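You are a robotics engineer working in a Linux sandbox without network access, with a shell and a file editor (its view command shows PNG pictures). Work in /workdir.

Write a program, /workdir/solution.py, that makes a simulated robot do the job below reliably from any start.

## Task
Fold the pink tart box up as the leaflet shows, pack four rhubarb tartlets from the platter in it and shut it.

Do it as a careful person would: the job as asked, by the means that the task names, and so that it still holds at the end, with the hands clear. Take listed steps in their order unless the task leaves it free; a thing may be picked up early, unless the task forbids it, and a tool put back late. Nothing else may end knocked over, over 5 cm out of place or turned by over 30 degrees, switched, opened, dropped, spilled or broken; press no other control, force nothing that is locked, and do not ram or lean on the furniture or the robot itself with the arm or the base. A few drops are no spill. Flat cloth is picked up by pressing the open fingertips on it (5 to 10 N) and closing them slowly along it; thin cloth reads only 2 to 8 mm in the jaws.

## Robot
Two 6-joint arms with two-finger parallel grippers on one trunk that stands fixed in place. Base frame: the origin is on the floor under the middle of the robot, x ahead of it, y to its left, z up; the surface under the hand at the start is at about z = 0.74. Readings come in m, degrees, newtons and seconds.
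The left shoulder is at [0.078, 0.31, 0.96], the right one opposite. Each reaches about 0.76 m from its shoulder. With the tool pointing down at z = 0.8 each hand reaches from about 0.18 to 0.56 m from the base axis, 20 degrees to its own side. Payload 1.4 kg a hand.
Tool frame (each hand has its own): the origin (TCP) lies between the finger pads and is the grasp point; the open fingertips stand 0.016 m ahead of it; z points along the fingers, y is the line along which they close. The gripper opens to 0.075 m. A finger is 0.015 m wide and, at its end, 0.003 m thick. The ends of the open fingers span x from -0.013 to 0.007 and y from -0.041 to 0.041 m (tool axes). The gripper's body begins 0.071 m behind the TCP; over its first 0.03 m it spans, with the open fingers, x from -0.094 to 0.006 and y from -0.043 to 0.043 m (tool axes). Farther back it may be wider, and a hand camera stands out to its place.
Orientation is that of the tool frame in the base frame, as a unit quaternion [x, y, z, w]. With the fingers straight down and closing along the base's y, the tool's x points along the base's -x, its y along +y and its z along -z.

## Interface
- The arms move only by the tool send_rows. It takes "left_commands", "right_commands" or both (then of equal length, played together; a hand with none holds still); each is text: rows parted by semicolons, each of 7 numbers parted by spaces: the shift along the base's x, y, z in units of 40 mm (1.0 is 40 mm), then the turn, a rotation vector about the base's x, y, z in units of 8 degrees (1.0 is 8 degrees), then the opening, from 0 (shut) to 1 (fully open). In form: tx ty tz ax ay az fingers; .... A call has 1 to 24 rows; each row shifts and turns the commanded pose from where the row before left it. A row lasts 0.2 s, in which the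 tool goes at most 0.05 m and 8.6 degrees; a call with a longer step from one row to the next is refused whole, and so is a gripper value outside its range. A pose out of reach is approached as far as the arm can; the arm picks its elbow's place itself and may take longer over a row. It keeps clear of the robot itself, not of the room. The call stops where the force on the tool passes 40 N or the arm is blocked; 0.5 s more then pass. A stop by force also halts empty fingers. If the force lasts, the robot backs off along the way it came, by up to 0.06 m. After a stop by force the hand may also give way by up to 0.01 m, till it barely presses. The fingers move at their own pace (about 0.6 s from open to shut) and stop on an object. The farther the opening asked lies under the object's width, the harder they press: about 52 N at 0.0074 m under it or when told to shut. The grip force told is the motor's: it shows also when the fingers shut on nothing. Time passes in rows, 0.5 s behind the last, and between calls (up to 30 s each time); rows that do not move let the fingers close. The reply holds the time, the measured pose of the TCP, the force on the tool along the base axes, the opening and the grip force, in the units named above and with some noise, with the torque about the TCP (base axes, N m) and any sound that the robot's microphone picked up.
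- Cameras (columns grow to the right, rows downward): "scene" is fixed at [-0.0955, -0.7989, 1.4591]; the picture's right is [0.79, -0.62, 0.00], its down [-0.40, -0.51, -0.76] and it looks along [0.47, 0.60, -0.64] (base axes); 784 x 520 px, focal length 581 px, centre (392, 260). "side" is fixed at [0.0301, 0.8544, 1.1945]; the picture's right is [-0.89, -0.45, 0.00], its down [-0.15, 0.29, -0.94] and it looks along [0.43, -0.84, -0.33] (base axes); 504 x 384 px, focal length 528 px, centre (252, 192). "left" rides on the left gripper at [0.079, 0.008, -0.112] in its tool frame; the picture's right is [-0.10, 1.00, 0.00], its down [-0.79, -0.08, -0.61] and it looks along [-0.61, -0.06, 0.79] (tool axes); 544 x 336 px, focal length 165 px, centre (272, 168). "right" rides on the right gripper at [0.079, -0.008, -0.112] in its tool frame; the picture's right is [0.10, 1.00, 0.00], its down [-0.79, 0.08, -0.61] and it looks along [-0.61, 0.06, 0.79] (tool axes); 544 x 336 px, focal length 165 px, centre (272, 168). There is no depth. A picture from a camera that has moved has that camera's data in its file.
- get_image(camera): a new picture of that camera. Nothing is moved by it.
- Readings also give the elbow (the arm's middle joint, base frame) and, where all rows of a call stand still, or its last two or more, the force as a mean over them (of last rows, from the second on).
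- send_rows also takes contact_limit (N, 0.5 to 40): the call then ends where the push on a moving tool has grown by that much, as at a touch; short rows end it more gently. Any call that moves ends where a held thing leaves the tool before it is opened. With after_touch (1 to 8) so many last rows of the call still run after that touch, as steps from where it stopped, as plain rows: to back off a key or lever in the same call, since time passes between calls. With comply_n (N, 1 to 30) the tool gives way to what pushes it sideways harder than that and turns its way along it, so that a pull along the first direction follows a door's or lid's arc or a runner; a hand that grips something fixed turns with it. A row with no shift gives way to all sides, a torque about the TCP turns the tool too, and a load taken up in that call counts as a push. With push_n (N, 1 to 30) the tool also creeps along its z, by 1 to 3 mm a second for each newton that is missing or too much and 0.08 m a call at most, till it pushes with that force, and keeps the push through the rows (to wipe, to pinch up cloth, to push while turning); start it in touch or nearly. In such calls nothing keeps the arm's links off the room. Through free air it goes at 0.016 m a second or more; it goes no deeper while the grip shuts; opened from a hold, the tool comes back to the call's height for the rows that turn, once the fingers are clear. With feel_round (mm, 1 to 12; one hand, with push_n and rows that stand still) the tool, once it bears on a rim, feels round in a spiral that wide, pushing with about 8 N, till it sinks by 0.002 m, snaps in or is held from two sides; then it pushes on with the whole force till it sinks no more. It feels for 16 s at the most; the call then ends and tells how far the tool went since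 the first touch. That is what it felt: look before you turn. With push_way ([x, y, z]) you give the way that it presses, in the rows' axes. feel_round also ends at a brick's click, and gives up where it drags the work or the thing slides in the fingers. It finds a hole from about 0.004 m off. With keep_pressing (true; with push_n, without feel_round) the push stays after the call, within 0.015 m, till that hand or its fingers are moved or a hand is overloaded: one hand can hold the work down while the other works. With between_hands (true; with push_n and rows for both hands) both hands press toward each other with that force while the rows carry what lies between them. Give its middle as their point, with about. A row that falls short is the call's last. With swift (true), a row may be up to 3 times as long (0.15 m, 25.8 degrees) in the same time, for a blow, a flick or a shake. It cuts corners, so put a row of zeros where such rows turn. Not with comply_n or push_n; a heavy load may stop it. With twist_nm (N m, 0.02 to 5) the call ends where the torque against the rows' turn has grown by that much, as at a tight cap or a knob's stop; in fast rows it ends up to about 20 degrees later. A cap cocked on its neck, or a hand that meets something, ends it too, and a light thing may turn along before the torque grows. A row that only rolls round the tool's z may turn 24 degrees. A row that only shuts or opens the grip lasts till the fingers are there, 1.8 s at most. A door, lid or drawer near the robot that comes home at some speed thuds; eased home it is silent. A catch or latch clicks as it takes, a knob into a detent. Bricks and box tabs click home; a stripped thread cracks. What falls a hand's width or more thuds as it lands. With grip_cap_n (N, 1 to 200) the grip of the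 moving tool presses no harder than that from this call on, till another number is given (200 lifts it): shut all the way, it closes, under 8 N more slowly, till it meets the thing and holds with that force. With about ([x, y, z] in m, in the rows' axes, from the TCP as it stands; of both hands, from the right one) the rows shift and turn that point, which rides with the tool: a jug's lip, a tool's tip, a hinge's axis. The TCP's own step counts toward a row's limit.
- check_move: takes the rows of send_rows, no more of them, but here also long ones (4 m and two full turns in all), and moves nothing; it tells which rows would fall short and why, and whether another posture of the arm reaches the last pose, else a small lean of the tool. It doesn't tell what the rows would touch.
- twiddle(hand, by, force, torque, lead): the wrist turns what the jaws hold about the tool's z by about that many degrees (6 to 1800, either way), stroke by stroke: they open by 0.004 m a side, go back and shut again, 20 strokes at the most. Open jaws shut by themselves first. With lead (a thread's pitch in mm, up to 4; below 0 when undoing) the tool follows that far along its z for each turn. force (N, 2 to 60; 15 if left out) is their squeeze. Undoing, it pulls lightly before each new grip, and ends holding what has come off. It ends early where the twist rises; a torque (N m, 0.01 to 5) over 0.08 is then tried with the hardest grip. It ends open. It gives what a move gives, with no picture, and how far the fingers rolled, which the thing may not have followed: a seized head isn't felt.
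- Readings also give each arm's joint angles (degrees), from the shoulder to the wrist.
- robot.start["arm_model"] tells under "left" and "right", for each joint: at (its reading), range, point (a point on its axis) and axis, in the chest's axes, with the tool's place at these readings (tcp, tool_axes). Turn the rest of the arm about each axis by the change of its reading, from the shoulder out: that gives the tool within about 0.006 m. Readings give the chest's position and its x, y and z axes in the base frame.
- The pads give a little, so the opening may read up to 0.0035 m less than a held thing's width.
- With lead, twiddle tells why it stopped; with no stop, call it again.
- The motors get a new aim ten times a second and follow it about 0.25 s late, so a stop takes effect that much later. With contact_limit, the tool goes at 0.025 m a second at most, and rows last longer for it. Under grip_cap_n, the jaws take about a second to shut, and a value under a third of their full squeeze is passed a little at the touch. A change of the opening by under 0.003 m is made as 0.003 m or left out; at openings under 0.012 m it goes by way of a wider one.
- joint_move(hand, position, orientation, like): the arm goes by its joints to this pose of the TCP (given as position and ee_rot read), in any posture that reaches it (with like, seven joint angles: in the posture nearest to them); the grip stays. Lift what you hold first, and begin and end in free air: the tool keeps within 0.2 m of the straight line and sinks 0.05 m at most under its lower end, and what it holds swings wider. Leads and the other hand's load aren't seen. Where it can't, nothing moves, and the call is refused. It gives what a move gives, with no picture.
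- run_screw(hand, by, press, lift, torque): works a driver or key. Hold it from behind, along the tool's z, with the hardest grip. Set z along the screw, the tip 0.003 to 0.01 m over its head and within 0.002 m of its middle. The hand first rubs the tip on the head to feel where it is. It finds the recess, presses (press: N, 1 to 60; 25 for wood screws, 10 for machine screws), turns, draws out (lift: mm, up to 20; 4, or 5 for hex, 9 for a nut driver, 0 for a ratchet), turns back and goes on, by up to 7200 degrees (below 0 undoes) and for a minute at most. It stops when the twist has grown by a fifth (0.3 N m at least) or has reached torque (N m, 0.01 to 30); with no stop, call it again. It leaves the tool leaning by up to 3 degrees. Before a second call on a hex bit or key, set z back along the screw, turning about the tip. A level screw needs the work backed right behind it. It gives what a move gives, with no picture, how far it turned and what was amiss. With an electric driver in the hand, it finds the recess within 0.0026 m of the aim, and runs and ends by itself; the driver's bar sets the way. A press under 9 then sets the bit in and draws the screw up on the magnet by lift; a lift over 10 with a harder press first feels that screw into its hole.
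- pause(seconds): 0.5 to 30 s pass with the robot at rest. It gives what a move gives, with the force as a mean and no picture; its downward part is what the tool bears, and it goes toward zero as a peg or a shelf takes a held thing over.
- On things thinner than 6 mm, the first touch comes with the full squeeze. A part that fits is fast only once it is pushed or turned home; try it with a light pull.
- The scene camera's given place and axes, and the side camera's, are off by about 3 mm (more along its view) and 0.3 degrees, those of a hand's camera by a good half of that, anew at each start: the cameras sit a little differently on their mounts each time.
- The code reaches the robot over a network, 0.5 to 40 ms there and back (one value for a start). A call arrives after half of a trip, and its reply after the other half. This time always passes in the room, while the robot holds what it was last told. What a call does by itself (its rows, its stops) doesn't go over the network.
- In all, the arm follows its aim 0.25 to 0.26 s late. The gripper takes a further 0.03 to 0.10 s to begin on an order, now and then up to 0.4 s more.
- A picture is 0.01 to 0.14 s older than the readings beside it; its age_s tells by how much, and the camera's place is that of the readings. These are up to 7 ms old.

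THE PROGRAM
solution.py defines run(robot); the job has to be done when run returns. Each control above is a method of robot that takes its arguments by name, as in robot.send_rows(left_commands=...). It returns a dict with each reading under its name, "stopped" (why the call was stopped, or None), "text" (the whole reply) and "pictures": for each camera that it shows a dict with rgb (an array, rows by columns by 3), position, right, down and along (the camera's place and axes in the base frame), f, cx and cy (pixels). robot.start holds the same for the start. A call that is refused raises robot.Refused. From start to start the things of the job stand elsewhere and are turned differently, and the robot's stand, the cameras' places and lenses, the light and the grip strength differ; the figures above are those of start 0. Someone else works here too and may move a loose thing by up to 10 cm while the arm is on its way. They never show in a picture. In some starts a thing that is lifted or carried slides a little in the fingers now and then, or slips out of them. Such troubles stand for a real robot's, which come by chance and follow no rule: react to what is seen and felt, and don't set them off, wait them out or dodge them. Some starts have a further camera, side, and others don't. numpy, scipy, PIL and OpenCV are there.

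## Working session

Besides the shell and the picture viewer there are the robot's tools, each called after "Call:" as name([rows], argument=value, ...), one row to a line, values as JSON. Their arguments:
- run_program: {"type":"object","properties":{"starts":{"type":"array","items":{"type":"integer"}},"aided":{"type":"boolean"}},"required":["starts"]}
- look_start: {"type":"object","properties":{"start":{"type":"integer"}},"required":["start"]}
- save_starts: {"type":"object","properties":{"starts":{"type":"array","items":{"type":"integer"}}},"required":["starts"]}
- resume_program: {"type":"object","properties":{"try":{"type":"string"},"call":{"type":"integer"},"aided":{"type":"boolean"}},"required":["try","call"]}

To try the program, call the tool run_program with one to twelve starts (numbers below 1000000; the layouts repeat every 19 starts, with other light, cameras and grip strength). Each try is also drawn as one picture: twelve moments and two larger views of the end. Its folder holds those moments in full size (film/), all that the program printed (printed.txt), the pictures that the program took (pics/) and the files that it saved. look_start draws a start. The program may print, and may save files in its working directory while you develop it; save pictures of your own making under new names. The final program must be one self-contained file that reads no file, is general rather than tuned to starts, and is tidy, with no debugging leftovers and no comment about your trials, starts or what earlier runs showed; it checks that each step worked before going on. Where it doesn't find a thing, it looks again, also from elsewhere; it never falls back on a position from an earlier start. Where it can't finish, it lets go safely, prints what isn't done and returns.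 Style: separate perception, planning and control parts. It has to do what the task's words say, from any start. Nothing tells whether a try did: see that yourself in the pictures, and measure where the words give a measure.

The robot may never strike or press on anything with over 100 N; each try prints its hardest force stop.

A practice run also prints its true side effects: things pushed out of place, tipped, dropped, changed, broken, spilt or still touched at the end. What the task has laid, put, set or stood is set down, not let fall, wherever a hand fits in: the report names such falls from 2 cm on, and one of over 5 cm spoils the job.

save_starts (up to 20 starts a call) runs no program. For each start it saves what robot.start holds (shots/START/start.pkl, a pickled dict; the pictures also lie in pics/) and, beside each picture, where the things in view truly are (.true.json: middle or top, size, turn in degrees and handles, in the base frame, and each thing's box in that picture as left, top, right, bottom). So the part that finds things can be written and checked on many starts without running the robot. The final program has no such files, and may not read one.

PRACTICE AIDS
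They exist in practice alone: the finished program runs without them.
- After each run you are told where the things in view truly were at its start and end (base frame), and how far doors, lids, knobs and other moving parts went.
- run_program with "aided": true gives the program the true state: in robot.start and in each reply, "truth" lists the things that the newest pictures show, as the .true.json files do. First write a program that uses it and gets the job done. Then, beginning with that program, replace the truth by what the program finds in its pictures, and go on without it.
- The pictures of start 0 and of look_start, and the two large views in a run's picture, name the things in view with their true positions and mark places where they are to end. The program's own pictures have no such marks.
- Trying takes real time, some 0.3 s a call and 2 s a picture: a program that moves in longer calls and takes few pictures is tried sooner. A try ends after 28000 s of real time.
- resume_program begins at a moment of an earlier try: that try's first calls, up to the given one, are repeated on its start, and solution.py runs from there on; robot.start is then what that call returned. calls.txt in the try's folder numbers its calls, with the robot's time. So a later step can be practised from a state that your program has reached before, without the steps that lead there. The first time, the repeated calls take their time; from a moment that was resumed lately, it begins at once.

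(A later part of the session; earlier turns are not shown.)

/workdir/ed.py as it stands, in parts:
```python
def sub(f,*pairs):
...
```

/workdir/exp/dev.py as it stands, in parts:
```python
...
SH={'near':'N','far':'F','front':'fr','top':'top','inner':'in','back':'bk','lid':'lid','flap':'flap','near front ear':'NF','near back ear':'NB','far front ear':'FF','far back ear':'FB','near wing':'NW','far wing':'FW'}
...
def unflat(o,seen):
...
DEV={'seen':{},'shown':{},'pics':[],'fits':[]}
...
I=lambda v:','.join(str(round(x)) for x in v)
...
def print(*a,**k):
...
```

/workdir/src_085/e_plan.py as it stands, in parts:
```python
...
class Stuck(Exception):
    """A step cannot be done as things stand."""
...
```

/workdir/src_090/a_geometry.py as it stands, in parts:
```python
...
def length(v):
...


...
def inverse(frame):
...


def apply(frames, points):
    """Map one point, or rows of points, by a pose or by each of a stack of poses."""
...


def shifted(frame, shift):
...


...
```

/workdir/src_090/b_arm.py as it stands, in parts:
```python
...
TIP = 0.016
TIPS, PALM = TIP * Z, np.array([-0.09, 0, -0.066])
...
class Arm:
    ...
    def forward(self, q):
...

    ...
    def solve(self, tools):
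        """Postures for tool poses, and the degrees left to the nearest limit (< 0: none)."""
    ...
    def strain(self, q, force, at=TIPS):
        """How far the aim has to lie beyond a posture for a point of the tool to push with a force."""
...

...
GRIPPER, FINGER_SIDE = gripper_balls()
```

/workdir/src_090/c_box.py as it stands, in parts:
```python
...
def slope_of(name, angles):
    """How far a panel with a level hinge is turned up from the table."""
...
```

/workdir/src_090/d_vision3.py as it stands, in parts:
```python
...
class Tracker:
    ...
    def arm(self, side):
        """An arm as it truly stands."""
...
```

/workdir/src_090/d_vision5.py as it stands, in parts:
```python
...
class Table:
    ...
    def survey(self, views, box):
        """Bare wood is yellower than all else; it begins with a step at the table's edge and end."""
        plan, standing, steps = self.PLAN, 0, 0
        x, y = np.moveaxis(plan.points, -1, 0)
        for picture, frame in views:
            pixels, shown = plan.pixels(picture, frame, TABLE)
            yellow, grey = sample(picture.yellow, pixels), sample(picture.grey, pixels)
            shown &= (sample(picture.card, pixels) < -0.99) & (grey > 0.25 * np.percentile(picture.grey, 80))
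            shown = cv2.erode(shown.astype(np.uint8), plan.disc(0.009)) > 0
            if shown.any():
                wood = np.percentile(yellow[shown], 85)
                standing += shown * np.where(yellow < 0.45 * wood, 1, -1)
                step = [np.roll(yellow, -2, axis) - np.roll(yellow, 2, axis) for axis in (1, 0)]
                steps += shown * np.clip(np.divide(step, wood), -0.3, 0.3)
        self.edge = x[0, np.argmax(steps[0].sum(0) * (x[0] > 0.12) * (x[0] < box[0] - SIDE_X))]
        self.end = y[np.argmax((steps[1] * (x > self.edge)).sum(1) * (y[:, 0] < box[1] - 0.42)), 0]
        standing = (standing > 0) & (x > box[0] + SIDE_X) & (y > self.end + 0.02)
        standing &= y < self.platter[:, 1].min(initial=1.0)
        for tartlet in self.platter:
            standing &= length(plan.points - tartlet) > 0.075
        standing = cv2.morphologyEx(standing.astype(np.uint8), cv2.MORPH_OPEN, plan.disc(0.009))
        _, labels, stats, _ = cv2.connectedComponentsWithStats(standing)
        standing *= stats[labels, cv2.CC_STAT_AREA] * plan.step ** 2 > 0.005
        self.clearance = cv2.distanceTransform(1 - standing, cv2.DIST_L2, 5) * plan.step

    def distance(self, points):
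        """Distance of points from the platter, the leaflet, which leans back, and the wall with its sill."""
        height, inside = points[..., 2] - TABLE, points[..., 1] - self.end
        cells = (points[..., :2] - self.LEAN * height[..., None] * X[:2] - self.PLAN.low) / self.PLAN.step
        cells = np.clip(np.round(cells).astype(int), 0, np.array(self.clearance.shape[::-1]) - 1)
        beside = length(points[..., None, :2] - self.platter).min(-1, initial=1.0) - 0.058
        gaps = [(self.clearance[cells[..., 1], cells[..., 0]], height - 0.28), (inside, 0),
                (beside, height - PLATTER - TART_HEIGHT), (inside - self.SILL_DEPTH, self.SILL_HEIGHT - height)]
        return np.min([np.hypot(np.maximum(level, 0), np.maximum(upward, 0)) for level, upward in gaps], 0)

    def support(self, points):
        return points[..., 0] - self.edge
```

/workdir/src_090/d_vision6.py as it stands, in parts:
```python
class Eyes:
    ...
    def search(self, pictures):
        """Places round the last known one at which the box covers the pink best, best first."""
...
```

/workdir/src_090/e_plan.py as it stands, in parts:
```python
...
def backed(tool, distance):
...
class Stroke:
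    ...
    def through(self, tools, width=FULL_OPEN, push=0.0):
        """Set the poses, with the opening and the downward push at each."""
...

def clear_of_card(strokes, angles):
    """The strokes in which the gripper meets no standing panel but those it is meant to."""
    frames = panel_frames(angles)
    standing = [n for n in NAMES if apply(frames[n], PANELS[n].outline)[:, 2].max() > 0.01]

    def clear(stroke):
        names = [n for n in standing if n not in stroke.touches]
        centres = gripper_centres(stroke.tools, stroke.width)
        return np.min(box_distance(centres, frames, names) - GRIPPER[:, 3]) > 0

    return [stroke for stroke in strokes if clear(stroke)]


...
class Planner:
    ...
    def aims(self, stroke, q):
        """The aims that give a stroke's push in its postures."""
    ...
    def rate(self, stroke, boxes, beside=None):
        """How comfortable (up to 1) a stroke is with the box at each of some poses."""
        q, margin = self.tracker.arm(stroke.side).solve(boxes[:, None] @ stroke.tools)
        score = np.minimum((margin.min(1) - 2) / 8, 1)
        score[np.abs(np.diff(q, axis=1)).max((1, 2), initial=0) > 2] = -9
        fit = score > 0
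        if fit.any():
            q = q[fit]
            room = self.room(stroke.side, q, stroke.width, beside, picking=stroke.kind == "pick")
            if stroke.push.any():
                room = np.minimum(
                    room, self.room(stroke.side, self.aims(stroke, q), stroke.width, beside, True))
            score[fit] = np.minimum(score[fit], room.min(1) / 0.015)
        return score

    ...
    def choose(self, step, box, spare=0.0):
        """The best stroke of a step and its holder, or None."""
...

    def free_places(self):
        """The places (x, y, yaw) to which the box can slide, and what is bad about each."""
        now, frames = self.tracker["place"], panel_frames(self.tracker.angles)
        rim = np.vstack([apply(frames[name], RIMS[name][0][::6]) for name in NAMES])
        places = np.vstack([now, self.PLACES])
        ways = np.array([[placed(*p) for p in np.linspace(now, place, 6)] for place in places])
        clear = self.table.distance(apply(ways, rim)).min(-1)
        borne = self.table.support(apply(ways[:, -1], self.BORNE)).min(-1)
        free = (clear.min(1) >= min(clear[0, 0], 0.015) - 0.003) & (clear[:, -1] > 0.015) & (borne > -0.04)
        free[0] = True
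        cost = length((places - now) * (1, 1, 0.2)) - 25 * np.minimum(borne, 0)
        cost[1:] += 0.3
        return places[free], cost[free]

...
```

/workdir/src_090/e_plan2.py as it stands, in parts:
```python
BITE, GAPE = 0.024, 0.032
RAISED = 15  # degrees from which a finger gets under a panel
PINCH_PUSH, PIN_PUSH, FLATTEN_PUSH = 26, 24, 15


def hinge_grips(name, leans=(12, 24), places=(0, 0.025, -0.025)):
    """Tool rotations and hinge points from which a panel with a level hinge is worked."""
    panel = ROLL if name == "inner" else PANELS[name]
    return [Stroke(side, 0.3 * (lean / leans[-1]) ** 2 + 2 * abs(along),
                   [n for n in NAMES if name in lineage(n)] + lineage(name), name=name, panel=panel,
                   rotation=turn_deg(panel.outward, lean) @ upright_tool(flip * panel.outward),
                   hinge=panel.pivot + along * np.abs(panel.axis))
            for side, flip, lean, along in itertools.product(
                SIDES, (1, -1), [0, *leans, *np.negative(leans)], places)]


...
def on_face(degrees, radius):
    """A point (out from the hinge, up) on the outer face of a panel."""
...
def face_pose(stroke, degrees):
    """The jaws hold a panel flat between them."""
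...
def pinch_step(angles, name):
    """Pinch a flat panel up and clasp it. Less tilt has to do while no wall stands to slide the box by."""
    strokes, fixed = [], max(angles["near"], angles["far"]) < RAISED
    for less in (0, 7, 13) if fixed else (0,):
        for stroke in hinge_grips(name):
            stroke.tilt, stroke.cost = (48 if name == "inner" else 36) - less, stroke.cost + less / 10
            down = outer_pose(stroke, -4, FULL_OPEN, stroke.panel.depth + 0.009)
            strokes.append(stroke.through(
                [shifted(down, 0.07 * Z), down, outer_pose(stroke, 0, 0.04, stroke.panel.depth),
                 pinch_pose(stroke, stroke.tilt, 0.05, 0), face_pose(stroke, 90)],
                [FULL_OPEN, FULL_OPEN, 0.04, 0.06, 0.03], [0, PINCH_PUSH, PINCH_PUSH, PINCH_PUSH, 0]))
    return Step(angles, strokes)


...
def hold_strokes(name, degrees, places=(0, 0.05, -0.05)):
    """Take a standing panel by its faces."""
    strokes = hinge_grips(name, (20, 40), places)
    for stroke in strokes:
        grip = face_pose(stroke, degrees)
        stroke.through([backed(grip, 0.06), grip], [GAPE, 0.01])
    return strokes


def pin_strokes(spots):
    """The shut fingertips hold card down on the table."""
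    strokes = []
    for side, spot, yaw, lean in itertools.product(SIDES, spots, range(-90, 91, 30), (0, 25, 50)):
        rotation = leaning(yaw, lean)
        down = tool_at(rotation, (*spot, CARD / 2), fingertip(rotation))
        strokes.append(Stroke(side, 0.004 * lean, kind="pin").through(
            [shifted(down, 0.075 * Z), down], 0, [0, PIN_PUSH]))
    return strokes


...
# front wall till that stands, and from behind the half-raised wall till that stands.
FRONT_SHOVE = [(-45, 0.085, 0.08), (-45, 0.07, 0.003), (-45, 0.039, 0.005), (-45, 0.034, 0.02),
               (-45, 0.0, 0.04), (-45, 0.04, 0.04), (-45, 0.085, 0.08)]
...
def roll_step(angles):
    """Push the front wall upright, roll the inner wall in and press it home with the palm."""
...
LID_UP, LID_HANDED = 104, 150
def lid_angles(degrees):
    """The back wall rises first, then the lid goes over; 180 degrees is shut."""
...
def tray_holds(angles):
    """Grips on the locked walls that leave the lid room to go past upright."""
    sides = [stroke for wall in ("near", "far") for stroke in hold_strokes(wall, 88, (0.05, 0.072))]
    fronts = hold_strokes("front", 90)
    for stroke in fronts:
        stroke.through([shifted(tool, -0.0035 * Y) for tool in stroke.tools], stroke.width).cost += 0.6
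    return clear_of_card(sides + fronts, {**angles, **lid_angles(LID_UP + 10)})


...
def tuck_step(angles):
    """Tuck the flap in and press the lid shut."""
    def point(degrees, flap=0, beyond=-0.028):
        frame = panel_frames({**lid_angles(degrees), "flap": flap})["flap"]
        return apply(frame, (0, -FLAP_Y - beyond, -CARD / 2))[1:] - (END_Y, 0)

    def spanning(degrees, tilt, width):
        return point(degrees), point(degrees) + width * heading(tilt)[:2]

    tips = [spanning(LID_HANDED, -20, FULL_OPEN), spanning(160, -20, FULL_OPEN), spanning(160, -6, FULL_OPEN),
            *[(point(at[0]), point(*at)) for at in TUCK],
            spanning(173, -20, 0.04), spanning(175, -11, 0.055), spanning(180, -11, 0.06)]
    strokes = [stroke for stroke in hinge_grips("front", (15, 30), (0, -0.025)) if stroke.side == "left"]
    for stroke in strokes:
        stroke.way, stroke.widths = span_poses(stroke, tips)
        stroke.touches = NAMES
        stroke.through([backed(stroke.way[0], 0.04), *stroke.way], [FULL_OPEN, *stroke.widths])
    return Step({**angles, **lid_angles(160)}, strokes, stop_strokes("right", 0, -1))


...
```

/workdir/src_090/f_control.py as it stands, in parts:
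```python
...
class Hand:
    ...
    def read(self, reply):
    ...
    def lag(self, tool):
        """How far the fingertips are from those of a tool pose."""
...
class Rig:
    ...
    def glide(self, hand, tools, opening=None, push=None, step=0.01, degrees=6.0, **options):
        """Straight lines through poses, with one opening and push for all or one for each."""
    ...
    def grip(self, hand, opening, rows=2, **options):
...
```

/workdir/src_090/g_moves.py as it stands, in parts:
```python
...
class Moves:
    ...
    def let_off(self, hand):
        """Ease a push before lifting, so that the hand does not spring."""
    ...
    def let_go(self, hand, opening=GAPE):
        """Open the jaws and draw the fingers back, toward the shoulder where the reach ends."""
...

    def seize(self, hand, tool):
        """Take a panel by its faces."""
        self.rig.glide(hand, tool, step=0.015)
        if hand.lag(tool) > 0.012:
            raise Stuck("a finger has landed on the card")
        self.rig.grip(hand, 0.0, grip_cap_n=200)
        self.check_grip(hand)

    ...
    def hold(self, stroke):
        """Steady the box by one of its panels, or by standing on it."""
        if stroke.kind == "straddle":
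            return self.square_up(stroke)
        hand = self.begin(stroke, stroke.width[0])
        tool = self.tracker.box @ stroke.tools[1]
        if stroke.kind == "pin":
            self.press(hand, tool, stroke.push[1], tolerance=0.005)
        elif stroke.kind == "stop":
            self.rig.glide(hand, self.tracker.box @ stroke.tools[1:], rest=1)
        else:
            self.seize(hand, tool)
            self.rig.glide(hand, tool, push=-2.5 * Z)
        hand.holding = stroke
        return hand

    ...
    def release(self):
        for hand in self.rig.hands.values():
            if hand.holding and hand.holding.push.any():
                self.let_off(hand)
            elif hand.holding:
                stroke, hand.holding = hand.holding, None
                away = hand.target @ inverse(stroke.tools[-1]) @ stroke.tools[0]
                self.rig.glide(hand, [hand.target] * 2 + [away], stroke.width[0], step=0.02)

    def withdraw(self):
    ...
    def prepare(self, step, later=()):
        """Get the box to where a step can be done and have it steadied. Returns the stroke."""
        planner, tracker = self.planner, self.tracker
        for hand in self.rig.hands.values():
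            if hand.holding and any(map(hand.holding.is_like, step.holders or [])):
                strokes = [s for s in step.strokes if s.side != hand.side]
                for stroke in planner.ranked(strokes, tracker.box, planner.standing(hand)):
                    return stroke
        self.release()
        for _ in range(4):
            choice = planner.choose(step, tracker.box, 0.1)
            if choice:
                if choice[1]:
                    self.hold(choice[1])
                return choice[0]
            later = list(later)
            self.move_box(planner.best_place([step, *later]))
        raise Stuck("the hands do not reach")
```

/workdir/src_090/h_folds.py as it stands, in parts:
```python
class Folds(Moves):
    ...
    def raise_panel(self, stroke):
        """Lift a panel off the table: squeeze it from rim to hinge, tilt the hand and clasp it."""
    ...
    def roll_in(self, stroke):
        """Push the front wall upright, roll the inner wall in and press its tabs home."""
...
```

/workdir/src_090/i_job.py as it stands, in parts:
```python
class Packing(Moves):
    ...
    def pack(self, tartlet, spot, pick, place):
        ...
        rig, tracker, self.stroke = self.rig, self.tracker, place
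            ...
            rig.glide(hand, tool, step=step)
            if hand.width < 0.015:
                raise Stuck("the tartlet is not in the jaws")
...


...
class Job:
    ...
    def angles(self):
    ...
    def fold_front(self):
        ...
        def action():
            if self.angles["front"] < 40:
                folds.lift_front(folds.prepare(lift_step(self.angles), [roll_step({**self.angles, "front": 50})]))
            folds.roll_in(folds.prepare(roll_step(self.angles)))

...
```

```bash
cd /workdir && cat > t62.py <<'E'
exec(open('lib.py').read())
import re
for d in sorted(glob.glob(f'runs/090_start*'))+sorted(glob.glob(f'runs/087_start*')):
    T=open(d+'/trace.txt').read(); out=[]
    for m in re.finditer(r'^== (\d+) raise_panel ([a-z ]+) (\w)([\d.]+) (.*?)^=> \d+ raise_panel[^\n]*',T,re.M|re.S):
        k=re.search(r'(\d+) LOOK',m[5])
        if not k: continue
        f=glob.glob(f'{d}/p{int(k[1]):04d}_*t.pk')
        if not f: continue
        name,dd,j,w,truth,tr=pickle.load(open(f[0],'rb')); tr=unflat(tr,{}); arm=tr.arms[name]
        q=arm.solve(shifted(arm.forward(j[name][0]),-.07*Z))[0]; a=q+arm.strain(q,-26*Z)
        off=length(arm.forward(a)[:3,3]-arm.forward(q)[:3,3])
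        nxt=T[m.end():m.end()+120]
        res='F' if 'passed its' in m[5] else 'P' if 'push was' in nxt else 'E' if 'empty' in nxt else 'b' if 'blocked' in m[5] else '.'
        out.append((round(off*1e3),SH[m[2]],res,I(np.degrees(q))))
    DEV.setdefault('all',[]).extend(out)
A=sorted(DEV['all']); print(' '.join(f'{o}{n}{r}' for o,n,r,q in A)); print([a for a in A if a[2]!='.'])
E
python3 t62.py
```

```text
34NW. 36N. 36NF 37NW. 38N. 40NW. 41NW. 42NWE 43NW. 43NW. 44F. 45FF 45N. 46N. 46NW. 46NW. 47NF 51N. 51N. 51N. 53F. 53N. 54N. 55in. 56N. 57flap. 58flap. 58in. 59NW. 59inE 60NW. 60flap. 60inE 61N. 61in. 63flap. 65NE 65NW. 65flap. 65flap. 65inE 66F. 66F. 66flap. 66flap. 67F. 67NW. 67flap. 67flap. 67flap. 70F. 70F. 70flap. 71F. 71FF 71FW. 72F. 72N. 73F. 73F. 73NW. 73in. 74F. 74FW. 74flap. 75NF 75inE 76F. 76FW. 77FE 77FW. 77flap. 77flap. 78FW. 78NW. 79N. 79N. 79inF 80NW. 83FW. 84FF 86F. 86in. 86inE 87flapE 87inF 92FW. 92in. 93in. 93in. 93inE 96FW. 97in. 98FW. 103NW. 104F. 105F. 105in. 106FWP 106in. 108FWb 108in. 109FW. 113FWP 116FWb 119FWb 124FWb 128FWb 171N. 172N.
[(36, 'N', 'F', '26,21,139,19,93,-53'), (42, 'NW', 'E', '-48,27,127,22,87,36'), (45, 'F', 'F', '8,37,110,36,86,-52'), (47, 'N', 'F', '18,25,135,18,95,-62'), (59, 'in', 'E', '25,32,123,40,94,1'), (60, 'in', 'E', '24,33,122,41,93,8'), (65, 'N', 'E', '0,21,140,16,93,100'), (65, 'in', 'E', '26,50,85,48,95,55'), (71, 'F', 'F', '23,52,81,49,87,-53'), (75, 'N', 'F', '44,37,110,23,89,-27'), (75, 'in', 'E', '27,61,65,62,93,57'), (77, 'F', 'E', '0,55,74,54,91,-56'), (79, 'in', 'F', '31,60,66,58,103,63'), (84, 'F', 'F', '-11,46,92,44,90,97'), (86, 'in', 'E', '26,60,65,57,91,58'), (87, 'flap', 'E', '-29,63,62,55,81,-44'), (87, 'in', 'F', '39,57,70,50,103,47'), (93, 'in', 'E', '19,45,105,57,88,15'), (106, 'FW', 'P', '-6,68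,49,62,115,61'), (108, 'FW', 'b', '4,65,55,64,94,-101'), (113, 'FW', 'P', '-5,67,49,59,115,61'), (116, 'FW', 'b', '1,65,60,62,104,-110'), (119, 'FW', 'b', '-6,69,46,59,115,66'), (124, 'FW', 'b', '-3,69,45,57,113,53'), (128, 'FW', 'b', '0,60,68,51,102,-103')]
```

```bash
cd /workdir && python3 - <<'E'
from ed import *
sub('src/d_vision5.py',
("""        self.clearance = cv2.distanceTransform(1 - standing, cv2.DIST_L2, 5) * plan.step
""","""        outside, inside = (cv2.distanceTransform(part, cv2.DIST_L2, 5) for part in (1 - standing, standing))
        self.clearance = np.minimum(outside - inside, 1 / plan.step) * plan.step
"""),
('"""Distance of points from the platter,','"""Signed distance of points from the platter,'),
("height - 0.28), (inside, 0),","height - 0.28), (inside, -1),"),
("""        return np.min([np.hypot(np.maximum(level, 0), np.maximum(upward, 0)) for level, upward in gaps], 0)
""","""        return np.min([np.hypot(np.maximum(level, 0), np.maximum(upward, 0))
                       + np.minimum(np.maximum(level, upward), 0) for level, upward in gaps], 0)
"""),
("""    def support(self, points):
""","""    def support(self, points):
        \"\"\"How far points lie inside the table's edge.\"\"\"
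"""))
sub('src/e_plan.py',
("def clear_of_card(strokes, angles):","def clear_of_card(strokes, angles, least=0.0):"),
("- GRIPPER[:, 3]) > 0\n","- GRIPPER[:, 3]) > least\n"),
("""                room = np.minimum(
                    room, self.room(stroke.side, self.aims(stroke, q), stroke.width, beside, True))
""","""                borne = self.table.support(apply(boxes[fit, None] @ stroke.tools, TIPS)) - 0.02
                room = np.min([room, np.where(stroke.push > 0, borne, room),
                               self.room(stroke.side, self.aims(stroke, q), stroke.width, beside, True)], 0)
"""),
("""    def free_places(self):""","""    def overhang(self, boxes):
        return -self.table.support(apply(boxes, self.BORNE)).min(-1)

    def teeters(self):
        \"\"\"Whether the box has crept so near the table's edge that it should be slid back by a wall.\"\"\"
        return self.overhang(self.tracker.box) > 0.03 and has_handle(self.tracker.angles)

    def free_places(self):"""),
("""        borne = self.table.support(apply(ways[:, -1], self.BORNE)).min(-1)
""","""        overhang = self.overhang(ways[:, -1])
"""),
("& (borne > -0.04)","& (overhang < 0.02)"),
("- 25 * np.minimum(borne, 0)","+ 25 * np.maximum(overhang, 0)"))
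sub('src/e_plan2.py',
("""def hinge_grips(""",'''def has_handle(angles):
    """Whether a side wall stands by which the box can be slid."""
    return max(angles["near"], angles["far"]) >= RAISED


def hinge_grips('''),
("""    strokes, fixed = [], max(angles["near"], angles["far"]) < RAISED
    for less in (0, 7, 13) if fixed else (0,):""","""    strokes = []
    for less in (0,) if has_handle(angles) else (0, 7, 13):"""),
("""        grip = face_pose(stroke, degrees)
        stroke.through([backed(grip, 0.06), grip], [GAPE, 0.01])""","""        grip, stroke.degrees = face_pose(stroke, degrees), degrees
        stroke.through([backed(grip, 0.06), grip], [GAPE, 0.01])"""),
("(-45, 0.07, 0.003), (-45, 0.039, 0.005)","(-45, 0.07, 0.007), (-45, 0.039, 0.008)"),
("{**angles, **lid_angles(LID_UP + 10)})","{**angles, **lid_angles(LID_UP + 10)}, 0.008)"),
("spanning(175, -11, 0.055), spanning(180, -11, 0.06)]","spanning(175, -11, 0.055), spanning(179, -11, 0.06),\n            spanning(180, -15, 0.001)]"))
sub('src/g_moves.py',
("""        if hand.lag(tool) > 0.012:
            raise Stuck("a finger""","""        if apply(inverse(tool) @ hand.pose, TIPS)[2] < TIP - 0.009:
            raise Stuck("a finger"""),
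("""            self.seize(hand, tool)
            self.rig.glide(hand, tool, push=-2.5 * Z)""","""            now, due = (on_face(a, 0.8 * stroke.panel.depth)[0] for a in (
                slope_of(stroke.name, self.tracker.angles), stroke.degrees))
            above, down = (self.tracker.box @ shifted(t, (now - due) * stroke.panel.outward) for t in stroke.tools)
            self.seize(hand, above, down)
            self.rig.glide(hand, tool, push=-2.5 * Z)"""),
("""    def seize(self, hand, tool):
        \"\"\"Take a panel by its faces.\"\"\"
        self.rig.glide(hand, tool, step=0.015)
        if apply(inverse(tool) @""","""    def seize(self, hand, *tools):
        \"\"\"Take a panel by its faces.\"\"\"
        self.rig.glide(hand, tools, step=0.015)
        if apply(inverse(tools[-1]) @"""),
("""        for _ in range(4):
            choice = planner.choose(step, tracker.box, 0.1)
            if choice:""","""        for moves in range(4):
            choice = planner.choose(step, tracker.box, 0.1)
            if choice and (moves or not planner.teeters()):"""))
sub('src/h_folds.py',
("""        self.let_off(hand)
        self.let_go(other, 0.0)
""","""        self.let_off(hand)
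        rig.grip(hand, 0.0)
        rig.glide(hand, box @ stroke.way[-1], push=-2 * Z, rest=1)
        self.let_off(hand)
        self.let_go(other, 0.0)
"""))
sub('src/i_job.py',
("if hand.width < 0.015:","if hand.width < 0.03:"),
("""            if self.angles["front"] < 40:""","""            if self.angles["front"] < HALF_UP:"""),
("""            folds.roll_in(folds.prepare(roll_step(self.angles)))""","""            if self.angles["front"] >= HALF_UP:
                folds.roll_in(folds.prepare(roll_step(self.angles)))"""),
("tries=6","tries=8"))
sub('src/e_plan2.py',("PINCH_PUSH, PIN_PUSH,","HALF_UP = 36  # degrees from which a fingertip can push the front wall upright\nPINCH_PUSH, PIN_PUSH,"))
E
grep -n "HALF_UP" src/*.py | head; ./mk.sh e40; ./fall.sh 10 12 17 5 9 11 14 15
```

```text
src/e_plan2.py:3:HALF_UP = 36  # degrees from which a fingertip can push the front wall upright
src/i_job.py:150:            if self.angles["front"] < HALF_UP:
src/i_job.py:152:            if self.angles["front"] >= HALF_UP:
 1 DONE shut 1 S 12 cpu 40 sim 772 moves 9 
 1 DONE shut 1 S 10 cpu 41 sim 782 moves 10 
 1 DONE shut 1 S 17 cpu 32 sim 753 moves 7 
 1 DONE shut 1 S 5 cpu 43 sim 742 moves 7 
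 1 DONE shut 1 S 11 cpu 32 sim 736 moves 4 
 1 DONE shut 1 S 9 cpu 61 sim 736 moves 6 
 1 DONE shut 1 S 14 cpu 43 sim 716 moves 3 
 1 DONE shut 1 S 15 cpu 66 sim 764 moves 9 
```

Call:
run_program(starts=[48,30,32,33,34,35,37,38,41,45,55,50], aided=true)

```text
start 48: the program ran to its end; ended at 1208 s after 630 calls; force stops 0; side effects: none; picture: runs/091_start48/film.png
truly, at the start (base frame, m): pink tart box middle [0.483, -0.306, 0.741], turned 156.0 degrees; rhubarb tartlet middle [0.597, 0.004, 0.76], turned -177.0 degrees; pink tart box inside top [0.482, -0.307, 0.743], turned 156.0 degrees; rhubarb tartlet middle [0.65, 0.082, 0.76], turned -103.0 degrees; rhubarb tartlet middle [0.577, 0.132, 0.76], turned -140.0 degrees; rhubarb tartlet middle [0.524, 0.054, 0.76], turned 146.0 degrees; pink tart box right side middle [0.381, -0.26, 0.741], turned to 0.0 degrees (shut 90.0, open 0.0); pink tart box right front ear middle [0.428, -0.153, 0.741], turned to -0.0 degrees (shut 90.0, open 0.0); pink tart box right back ear middle [0.334, -0.367, 0.741], turned to 0.0 degrees (shut 90.0, open 0.0); pink tart box front wall middle [0.53, -0.199, 0.741], turned to -0.0 degrees (shut 90.0, open 0.0); pink tart box wall top middle [0.542, -0.173, 0.741], turned to -0.0 degrees (shut 90.0, open 0.0); pink tart box back wall middle [0.436, -0.412, 0.741], turned to -0.0 degrees (shut 90.0, open 0.0); pink tart box inner wall middle [0.553, -0.147, 0.741], turned to 0.0 degrees (shut 90.0, open 0.0); pink tart box right lid wing middle [0.296, -0.476, 0.741], turned to 0.0 degrees (shut 90.0, open 0.0); pink tart box left side middle [0.585, -0.351, 0.741], turned to 0.0 degrees (shut 90.0, open 0.0); gift crate middle [0.645, 0.47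, 0.76], turned -90.0 degrees
truly, at the end (base frame, m): pink tart box middle [0.399, -0.121, 0.741], turned -166.0 degrees; pink tart box inside top [0.399, -0.122, 0.743], turned -166.0 degrees; pink tart box right back ear middle [0.363, -0.221, 0.767], turned to 90.0 degrees (shut 90.0, open 0.0); pink tart box back wall middle [0.421, -0.211, 0.767], turned to 87.9 degrees (shut 90.0, open 0.0); pink tart box right lid wing middle [0.32, -0.145, 0.769], turned to 87.9 degrees (shut 90.0, open 0.0); pink tart box right side middle [0.315, -0.142, 0.767], turned to 89.6 degrees (shut 90.0, open 0.0); pink tart box lid middle [0.401, -0.127, 0.788], turned to 94.3 degrees (shut 90.0, open 0.0); pink tart box left side middle [0.483, -0.1, 0.767], turned to 89.6 degrees (shut 90.0, open 0.0); pink tart box wall top middle [0.378, -0.035, 0.792], turned to 88.1 degrees (shut 90.0, open 0.0); pink tart box lid flap middle [0.38, -0.043, 0.764], turned to 85.5 degrees (shut 90.0, open 0.0); pink tart box inner wall middle [0.379, -0.039, 0.767], turned to 91.0 degrees (shut 90.0, open 0.0); gift crate middle [0.645, 0.47, 0.76], turned -90.0 degrees; pink tart box front wall middle [0.377, -0.032, 0.767], turned to 89.4 degrees (shut 90.0, open 0.0)
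truly, parts that move: pink tart box right side turns from 90 (shut) to 0 (open) degrees: 0 at the start, 0 to 134.3 on the way, 89.6 at the end; pink tart box right front ear turns from 90 (shut) to 0 (open) degrees: -0 at the start, -1.1 to 158.1 on the way, 89.6 at the end; pink tart box right back ear turns from 90 (shut) to 0 (open) degrees: 0 at the start, -0.1 to 158.9 on the way, 90 at the end; pink tart box front wall turns from 90 (shut) to 0 (open) degrees: -0 at the start, -1.4 to 90.7 on the way, 89.4 at the end; pink tart box wall top turns from 90 (shut) to 0 (open) degrees: -0 at the start, -0 to 90.4 on the way, 88.1 at the end; pink tart box back wall turns from 90 (shut) to 0 (open) degrees: -0 at the start, -1.3 to 90.5 on the way, 87.9 at the end; pink tart box inner wall turns from 90 (shut) to 0 (open) degrees: 0 at the start, 0 to 138.6 on the way, 91 at the end; pink tart box right lid wing turns from 90 (shut) to 0 (open) degrees: 0 at the start, 0 to 143.6 on the way, 87.9 at the end
folding the inner panel: the jaws are empty
DONE shut

start 30: the program ran to its end; ended at 1120 s after 571 calls; force stops 1, the hardest at 40 N; side effects: none; picture: runs/091_start30/film.png
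truly, at the start (base frame, m): pink tart box middle [0.384, -0.124, 0.741], turned 165.0 degrees; rhubarb tartlet middle [0.254, 0.225, 0.76], turned 79.0 degrees; pink tart box inside top [0.384, -0.125, 0.743], turned 165.0 degrees; rhubarb tartlet middle [0.383, 0.214, 0.76], turned 116.0 degrees; rhubarb tartlet middle [0.32, 0.284, 0.76], turned 42.0 degrees; rhubarb tartlet middle [0.317, 0.155, 0.76], turned 153.0 degrees; pink tart box right front ear middle [0.307, 0.019, 0.741], turned to -0.0 degrees (shut 90.0, open 0.0); pink tart box right side middle [0.276, -0.095, 0.741], turned to 0.0 degrees (shut 90.0, open 0.0); pink tart box front wall middle [0.414, -0.011, 0.741], turned to -0.0 degrees (shut 90.0, open 0.0); pink tart box wall top middle [0.421, 0.017, 0.741], turned to -0.0 degrees (shut 90.0, open 0.0); pink tart box inner wall middle [0.429, 0.044, 0.741], turned to 0.0 degrees (shut 90.0, open 0.0); platter middle [0.319, 0.22, 0.744], turned -138.0 degrees; pink tart box right back ear middle [0.247, -0.207, 0.741], turned to 0.0 degrees (shut 90.0, open 0.0); pink tart box back wall middle [0.354, -0.236, 0.741], turned to -0.0 degrees (shut 90.0, open 0.0); pink tart box left front ear middle [0.522, -0.039, 0.741], turned to -0.0 degrees (shut 90.0, open 0.0); pink tart box left side middle [0.492, -0.152, 0.741], turned to 0.0 degrees (shut 90.0, open 0.0)
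truly, at the end (base frame, m): pink tart box middle [0.395, -0.16, 0.741], turned -166.0 degrees; pink tart box inside top [0.396, -0.162, 0.743], turned -166.0 degrees; pink tart box right back ear middle [0.36, -0.26, 0.767], turned to 89.7 degrees (shut 90.0, open 0.0); pink tart box back wall middle [0.418, -0.25, 0.767], turned to 87.6 degrees (shut 90.0, open 0.0); pink tart box right lid wing middle [0.316, -0.185, 0.77], turned to 88.5 degrees (shut 90.0, open 0.0); pink tart box right side middle [0.311, -0.181, 0.767], turned to 89.5 degrees (shut 90.0, open 0.0); platter middle [0.319, 0.22, 0.744], turned -138.0 degrees; pink tart box lid middle [0.397, -0.167, 0.789], turned to 93.9 degrees (shut 90.0, open 0.0); pink tart box wall top middle [0.374, -0.075, 0.792], turned to 84.8 degrees (shut 90.0, open 0.0); gift crate middle [0.495, 0.62, 0.76], turned -90.0 degrees; pink tart box left side middle [0.479, -0.139, 0.767], turned to 89.5 degrees (shut 90.0, open 0.0); pink tart box lid flap middle [0.376, -0.083, 0.766], turned to 85.8 degrees (shut 90.0, open 0.0); pink tart box inner wall middle [0.375, -0.078, 0.767], turned to 94.3 degrees (shut 90.0, open 0.0); pink tart box front wall middle [0.373, -0.071, 0.767], turned to 89.4 degrees (shut 90.0, open 0.0)
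truly, parts that move: pink tart box right front ear turns from 90 (shut) to 0 (open) degrees: -0 at the start, -1.3 to 158.4 on the way, 89.6 at the end; pink tart box right side turns from 90 (shut) to 0 (open) degrees: 0 at the start, 0 to 132.6 on the way, 89.5 at the end; pink tart box front wall turns from 90 (shut) to 0 (open) degrees: -0 at the start, -4.6 to 90.7 on the way, 89.4 at the end; pink tart box wall top turns from 90 (shut) to 0 (open) degrees: -0 at the start, -2.5 to 85 on the way, 84.8 at the end; pink tart box inner wall turns from 90 (shut) to 0 (open) degrees: 0 at the start, 0 to 135.6 on the way, 94.3 at the end; pink tart box right back ear turns from 90 (shut) to 0 (open) degrees: 0 at the start, -0.5 to 158.4 on the way, 89.7 at the end; pink tart box back wall turns from 90 (shut) to 0 (open) degrees: -0 at the start, -1.9 to 90.5 on the way, 87.6 at the end; pink tart box left front ear turns from 90 (shut) to 0 (open) degrees: -0 at the start, -0.4 to 156.7 on the way, 89.6 at the end
packing tartlet 4: the tartlet is not in the jaws
DONE shut

start 32: the program ran to its end; ended at 898 s after 517 calls; force stops 1, the hardest at 40 N; side effects: none; picture: runs/091_start32/film.png
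truly, at the start (base frame, m): pink tart box middle [0.372, -0.057, 0.741], turned 167.0 degrees; rhubarb tartlet middle [0.412, 0.361, 0.76], turned -4.0 degrees; pink tart box inside top [0.372, -0.058, 0.743], turned 167.0 degrees; rhubarb tartlet middle [0.417, 0.232, 0.76], turned 33.0 degrees; rhubarb tartlet middle [0.35, 0.29, 0.76], turned 70.0 degrees; rhubarb tartlet middle [0.479, 0.303, 0.76], turned -41.0 degrees; platter middle [0.415, 0.296, 0.744], turned 139.0 degrees; pink tart box right side middle [0.263, -0.032, 0.741], turned to 0.0 degrees (shut 90.0, open 0.0); pink tart box right front ear middle [0.289, 0.083, 0.741], turned to -0.0 degrees (shut 90.0, open 0.0); pink tart box right back ear middle [0.238, -0.145, 0.741], turned to 0.0 degrees (shut 90.0, open 0.0); pink tart box front wall middle [0.398, 0.057, 0.741], turned to -0.0 degrees (shut 90.0, open 0.0); pink tart box back wall middle [0.346, -0.171, 0.741], turned to -0.0 degrees (shut 90.0, open 0.0); pink tart box wall top middle [0.404, 0.085, 0.741], turned to -0.0 degrees (shut 90.0, open 0.0); pink tart box inner wall middle [0.41, 0.112, 0.741], turned to 0.0 degrees (shut 90.0, open 0.0); pink tart box left side middle [0.481, -0.081, 0.741], turned to 0.0 degrees (shut 90.0, open 0.0); pink tart box left front ear middle [0.507, 0.033, 0.741], turned to -0.0 degrees (shut 90.0, open 0.0)
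truly, at the end (base frame, m): pink tart box middle [0.362, -0.068, 0.742], turned 172.0 degrees; rhubarb tartlet middle [0.412, 0.361, 0.76], turned -4.0 degrees; pink tart box inside top [0.362, -0.069, 0.743], turned 172.0 degrees; rhubarb tartlet middle [0.417, 0.232, 0.76], turned 33.0 degrees; rhubarb tartlet middle [0.35, 0.29, 0.76], turned 70.0 degrees; rhubarb tartlet middle [0.479, 0.303, 0.76], turned -41.0 degrees; pink tart box lid flap middle [0.314, -0.399, 0.742], turned to 0.1 degrees (shut 90.0, open 0.0); pink tart box right lid wing middle [0.228, -0.282, 0.742], turned to 0.3 degrees (shut 90.0, open 0.0); pink tart box lid middle [0.329, -0.294, 0.741], turned to 0.0 degrees (shut 90.0, open 0.0); platter middle [0.415, 0.296, 0.744], turned 139.0 degrees; pink tart box left lid wing middle [0.429, -0.312, 0.742], turned to 0.4 degrees (shut 90.0, open 0.0); pink tart box back wall middle [0.345, -0.183, 0.742], turned to -0.0 degrees (shut 90.0, open 0.0); pink tart box right back ear middle [0.285, -0.145, 0.772], turned to 91.4 degrees (shut 90.0, open 0.0); pink tart box left back ear middle [0.416, -0.17, 0.774], turned to 80.3 degrees (shut 90.0, open 0.0); pink tart box inner wall middle [0.38, 0.057, 0.805], turned to 57.6 degrees (shut 90.0, open 0.0); pink tart box wall top middle [0.381, 0.061, 0.779], turned to 2.4 degrees (shut 90.0, open 0.0)
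truly, parts that move: pink tart box right side turns from 90 (shut) to 0 (open) degrees: 0 at the start, 0 to 132.8 on the way, 77 at the end; pink tart box right front ear turns from 90 (shut) to 0 (open) degrees: -0 at the start, -0.5 to 157.8 on the way, 86.7 at the end; pink tart box right back ear turns from 90 (shut) to 0 (open) degrees: 0 at the start, -2.2 to 156.7 on the way, 91.4 at the end; pink tart box front wall turns from 90 (shut) to 0 (open) degrees: -0 at the start, -2.8 to 88.4 on the way, 43.8 at the end; pink tart box back wall turns from 90 (shut) to 0 (open) degrees: -0 at the start, -1.1 to 0.8 on the way, -0 at the end; pink tart box wall top turns from 90 (shut) to 0 (open) degrees: -0 at the start, -0 to 15.3 on the way, 2.4 at the end; pink tart box inner wall turns from 90 (shut) to 0 (open) degrees: 0 at the start, -0.1 to 107.6 on the way, 57.6 at the end; pink tart box left side turns from 90 (shut) to 0 (open) degrees: 0 at the start, 0 to 132.7 on the way, 71.2 at the end
folding the near panel: the squeeze was stopped
folding the near back ear: the jaws are empty
locking the front wall: the fingertips have missed the back ears
locking the front wall: the fingertips have missed the back ears
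locking the front wall: the fingertips have missed the back ears
locking the front wall: the fingertips have missed the back ears
locking the front wall: the fingertips have missed the back ears
locking the front wall: the fingertips have missed the back ears
locking the front wall: the fingertips have missed the back ears
locking the front wall: the fingertips have missed the back ears
UNFINISHED locking the front wall

start 33: the program ran to its end; ended at 1050 s after 559 calls; force stops 0; side effects: tartlet broken; picture: runs/091_start33/film.png
truly, at the start (base frame, m): pink tart box middle [0.362, -0.175, 0.741], turned 149.0 degrees; rhubarb tartlet middle [0.434, 0.24, 0.76], turned 11.0 degrees; pink tart box inside top [0.361, -0.176, 0.743], turned 149.0 degrees; rhubarb tartlet middle [0.526, 0.224, 0.76], turned -63.0 degrees; rhubarb tartlet middle [0.511, 0.137, 0.76], turned -100.0 degrees; rhubarb tartlet middle [0.419, 0.153, 0.76], turned -26.0 degrees; pink tart box right side middle [0.266, -0.118, 0.741], turned to 0.0 degrees (shut 90.0, open 0.0); pink tart box right front ear middle [0.326, -0.017, 0.741], turned to -0.0 degrees (shut 90.0, open 0.0); pink tart box front wall middle [0.421, -0.074, 0.741], turned to -0.0 degrees (shut 90.0, open 0.0); pink tart box wall top middle [0.436, -0.05, 0.741], turned to -0.0 degrees (shut 90.0, open 0.0); pink tart box inner wall middle [0.45, -0.026, 0.741], turned to 0.0 degrees (shut 90.0, open 0.0); platter middle [0.472, 0.189, 0.744], turned 80.0 degrees; pink tart box right back ear middle [0.207, -0.218, 0.741], turned to 0.0 degrees (shut 90.0, open 0.0); pink tart box back wall middle [0.303, -0.275, 0.741], turned to -0.0 degrees (shut 90.0, open 0.0); pink tart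 box left side middle [0.458, -0.232, 0.741], turned to -0.0 degrees (shut 90.0, open 0.0); pink tart box left front ear middle [0.518, -0.131, 0.741], turned to -0.0 degrees (shut 90.0, open 0.0)
truly, at the end (base frame, m): pink tart box middle [0.356, -0.169, 0.741], turned -168.0 degrees; pink tart box inside top [0.356, -0.171, 0.743], turned -168.0 degrees; pink tart box right back ear middle [0.317, -0.268, 0.767], turned to 89.6 degrees (shut 90.0, open 0.0); pink tart box back wall middle [0.376, -0.26, 0.767], turned to 87.6 degrees (shut 90.0, open 0.0); pink tart box right lid wing middle [0.276, -0.191, 0.769], turned to 87.9 degrees (shut 90.0, open 0.0); pink tart box right side middle [0.271, -0.188, 0.767], turned to 89.6 degrees (shut 90.0, open 0.0); pink tart box lid middle [0.357, -0.176, 0.788], turned to 94.6 degrees (shut 90.0, open 0.0); pink tart box left side middle [0.441, -0.151, 0.767], turned to 89.6 degrees (shut 90.0, open 0.0); pink tart box wall top middle [0.337, -0.083, 0.792], turned to 85.8 degrees (shut 90.0, open 0.0); platter middle [0.473, 0.189, 0.744], turned 80.0 degrees; pink tart box lid flap middle [0.339, -0.091, 0.764], turned to 85.2 degrees (shut 90.0, open 0.0); pink tart box inner wall middle [0.338, -0.086, 0.767], turned to 93.4 degrees (shut 90.0, open 0.0); pink tart box front wall middle [0.336, -0.079, 0.767], turned to 89.4 degrees (shut 90.0, open 0.0); gift crate middle [0.545, 0.57, 0.76], turned -90.0 degrees
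truly, parts that move: pink tart box right side turns from 90 (shut) to 0 (open) degrees: 0 at the start, 0 to 130.9 on the way, 89.6 at the end; pink tart box right front ear turns from 90 (shut) to 0 (open) degrees: -0 at the start, -0.1 to 158.7 on the way, 89.6 at the end; pink tart box front wall turns from 90 (shut) to 0 (open) degrees: -0 at the start, -1.5 to 90.6 on the way, 89.4 at the end; pink tart box wall top turns from 90 (shut) to 0 (open) degrees: -0 at the start, -1.8 to 86 on the way, 85.8 at the end; pink tart box inner wall turns from 90 (shut) to 0 (open) degrees: 0 at the start, 0 to 138.2 on the way, 93.4 at the end; pink tart box right back ear turns from 90 (shut) to 0 (open) degrees: 0 at the start, -0.2 to 159.1 on the way, 89.6 at the end; pink tart box back wall turns from 90 (shut) to 0 (open) degrees: -0 at the start, -1.8 to 90.5 on the way, 87.6 at the end; pink tart box left side turns from 90 (shut) to 0 (open) degrees: -0 at the start, -0 to 131.4 on the way, 89.6 at the end
folding the far panel: the jaws are empty
folding the near wing panel: the jaws are empty
DONE shut

start 34: the program ran to its end; ended at 792 s after 365 calls; force stops 2, the hardest at 45 N; side effects: none; picture: runs/091_start34/film.png
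truly, at the start (base frame, m): pink tart box middle [0.35, -0.138, 0.741], turned 176.0 degrees; rhubarb tartlet middle [0.497, 0.259, 0.76], turned -78.0 degrees; pink tart box inside top [0.35, -0.14, 0.743], turned 176.0 degrees; rhubarb tartlet middle [0.395, 0.18, 0.76], turned 171.0 degrees; rhubarb tartlet middle [0.482, 0.166, 0.76], turned -152.0 degrees; rhubarb tartlet middle [0.41, 0.273, 0.76], turned -115.0 degrees; pink tart box right front ear middle [0.247, -0.014, 0.741], turned to -0.0 degrees (shut 90.0, open 0.0); pink tart box front wall middle [0.358, -0.022, 0.741], turned to -0.0 degrees (shut 90.0, open 0.0); pink tart box right side middle [0.239, -0.131, 0.741], turned to 0.0 degrees (shut 90.0, open 0.0); pink tart box wall top middle [0.36, 0.006, 0.741], turned to -0.0 degrees (shut 90.0, open 0.0); pink tart box inner wall middle [0.362, 0.034, 0.741], turned to 0.0 degrees (shut 90.0, open 0.0); platter middle [0.446, 0.219, 0.744], turned -9.0 degrees; pink tart box left front ear middle [0.47, -0.029, 0.741], turned to -0.0 degrees (shut 90.0, open 0.0); pink tart box right back ear middle [0.231, -0.247, 0.741], turned to 0.0 degrees (shut 90.0, open 0.0); pink tart box left side middle [0.462, -0.146, 0.741], turned to 0.0 degrees (shut 90.0, open 0.0); pink tart box back wall middle [0.342, -0.255, 0.741], turned to -0.0 degrees (shut 90.0, open 0.0)
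truly, at the end (base frame, m): pink tart box middle [0.329, 0.358, 0.76], turned -150.0 degrees; rhubarb tartlet middle [0.497, 0.259, 0.76], turned -78.0 degrees; pink tart box inside top [0.33, 0.356, 0.762], turned -150.0 degrees; pink tart box inner wall middle [0.266, 0.459, 0.807], turned to 72.1 degrees (shut 90.0, open 0.0); pink tart box wall top middle [0.262, 0.47, 0.784], turned to 10.1 degrees (shut 90.0, open 0.0); pink tart box right front ear middle [0.226, 0.407, 0.774], turned to 84.1 degrees (shut 90.0, open 0.0); pink tart box left front ear middle [0.337, 0.467, 0.785], turned to 91.9 degrees (shut 90.0, open 0.0); pink tart box front wall middle [0.274, 0.453, 0.765], turned to 48.7 degrees (shut 90.0, open 0.0); pink tart box right side middle [0.246, 0.314, 0.777], turned to 77.8 degrees (shut 90.0, open 0.0); pink tart box left side middle [0.405, 0.405, 0.792], turned to 77.6 degrees (shut 90.0, open 0.0); pink tart box right back ear middle [0.312, 0.252, 0.796], turned to 90.8 degrees (shut 90.0, open 0.0); pink tart box left back ear middle [0.423, 0.316, 0.806], turned to 91.6 degrees (shut 90.0, open 0.0); pink tart box back wall middle [0.386, 0.257, 0.774], turned to -2.6 degrees (shut 90.0, open 0.0); platter middle [0.446, 0.219, 0.744], turned -9.0 degrees; pink tart box lid middle [0.441, 0.16, 0.78], turned to -1.7 degrees (shut 90.0, open 0.0); pink tart box right lid wing middle [0.355, 0.107, 0.772], turned to 0.2 degrees (shut 90.0, open 0.0)
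truly, parts that move: pink tart box right front ear turns from 90 (shut) to 0 (open) degrees: -0 at the start, -0.3 to 146.3 on the way, 84.1 at the end; pink tart box front wall turns from 90 (shut) to 0 (open) degrees: -0 at the start, -4.4 to 90.8 on the way, 48.7 at the end; pink tart box right side turns from 90 (shut) to 0 (open) degrees: 0 at the start, 0 to 131.6 on the way, 77.8 at the end; pink tart box wall top turns from 90 (shut) to 0 (open) degrees: -0 at the start, -1.5 to 57.1 on the way, 10.1 at the end; pink tart box inner wall turns from 90 (shut) to 0 (open) degrees: 0 at the start, 0 to 124.8 on the way, 72.1 at the end; pink tart box left front ear turns from 90 (shut) to 0 (open) degrees: -0 at the start, -0 to 158.5 on the way, 91.9 at the end; pink tart box right back ear turns from 90 (shut) to 0 (open) degrees: 0 at the start, -1 to 157.9 on the way, 90.8 at the end; pink tart box left side turns from 90 (shut) to 0 (open) degrees: 0 at the start, 0 to 131.2 on the way, 77.6 at the end
folding the near panel: the jaws are empty
folding the far front ear: a finger has landed on the card
locking the front wall: the tabs have not clicked
looking again: the box is not seen clearly
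looking from above: the box is not seen clearly
looking from above: the box is not seen clearly
looking from above: the box is not seen clearly
looking from above: the box is not seen clearly
UNFINISHED locking the front wall

start 35: the program ran to its end; ended at 842 s after 471 calls; force stops 0; side effects: none; picture: runs/091_start35/film.png
truly, at the start (base frame, m): pink tart box middle [0.365, -0.046, 0.741], turned -169.0 degrees; rhubarb tartlet middle [0.386, 0.233, 0.76], turned -79.0 degrees; pink tart box inside top [0.365, -0.047, 0.743], turned -169.0 degrees; rhubarb tartlet middle [0.37, 0.319, 0.76], turned -42.0 degrees; rhubarb tartlet middle [0.294, 0.215, 0.76], turned -5.0 degrees; rhubarb tartlet middle [0.278, 0.302, 0.76], turned 32.0 degrees; pink tart box right front ear middle [0.233, 0.049, 0.741], turned to -0.0 degrees (shut 90.0, open 0.0); pink tart box front wall middle [0.343, 0.069, 0.741], turned to -0.0 degrees (shut 90.0, open 0.0); platter middle [0.332, 0.267, 0.744], turned 101.0 degrees; pink tart box wall top middle [0.338, 0.097, 0.741], turned to -0.0 degrees (shut 90.0, open 0.0); pink tart box inner wall middle [0.333, 0.125, 0.741], turned to 0.0 degrees (shut 90.0, open 0.0); pink tart box right side middle [0.255, -0.066, 0.741], turned to 0.0 degrees (shut 90.0, open 0.0); pink tart box left front ear middle [0.453, 0.09, 0.741], turned to -0.0 degrees (shut 90.0, open 0.0); pink tart box left side middle [0.474, -0.025, 0.741], turned to 0.0 degrees (shut 90.0, open 0.0); pink tart box right back ear middle [0.276, -0.18, 0.741], turned to 0.0 degrees (shut 90.0, open 0.0); pink tart box back wall middle [0.386, -0.16, 0.741], turned to -0.0 degrees (shut 90.0, open 0.0)
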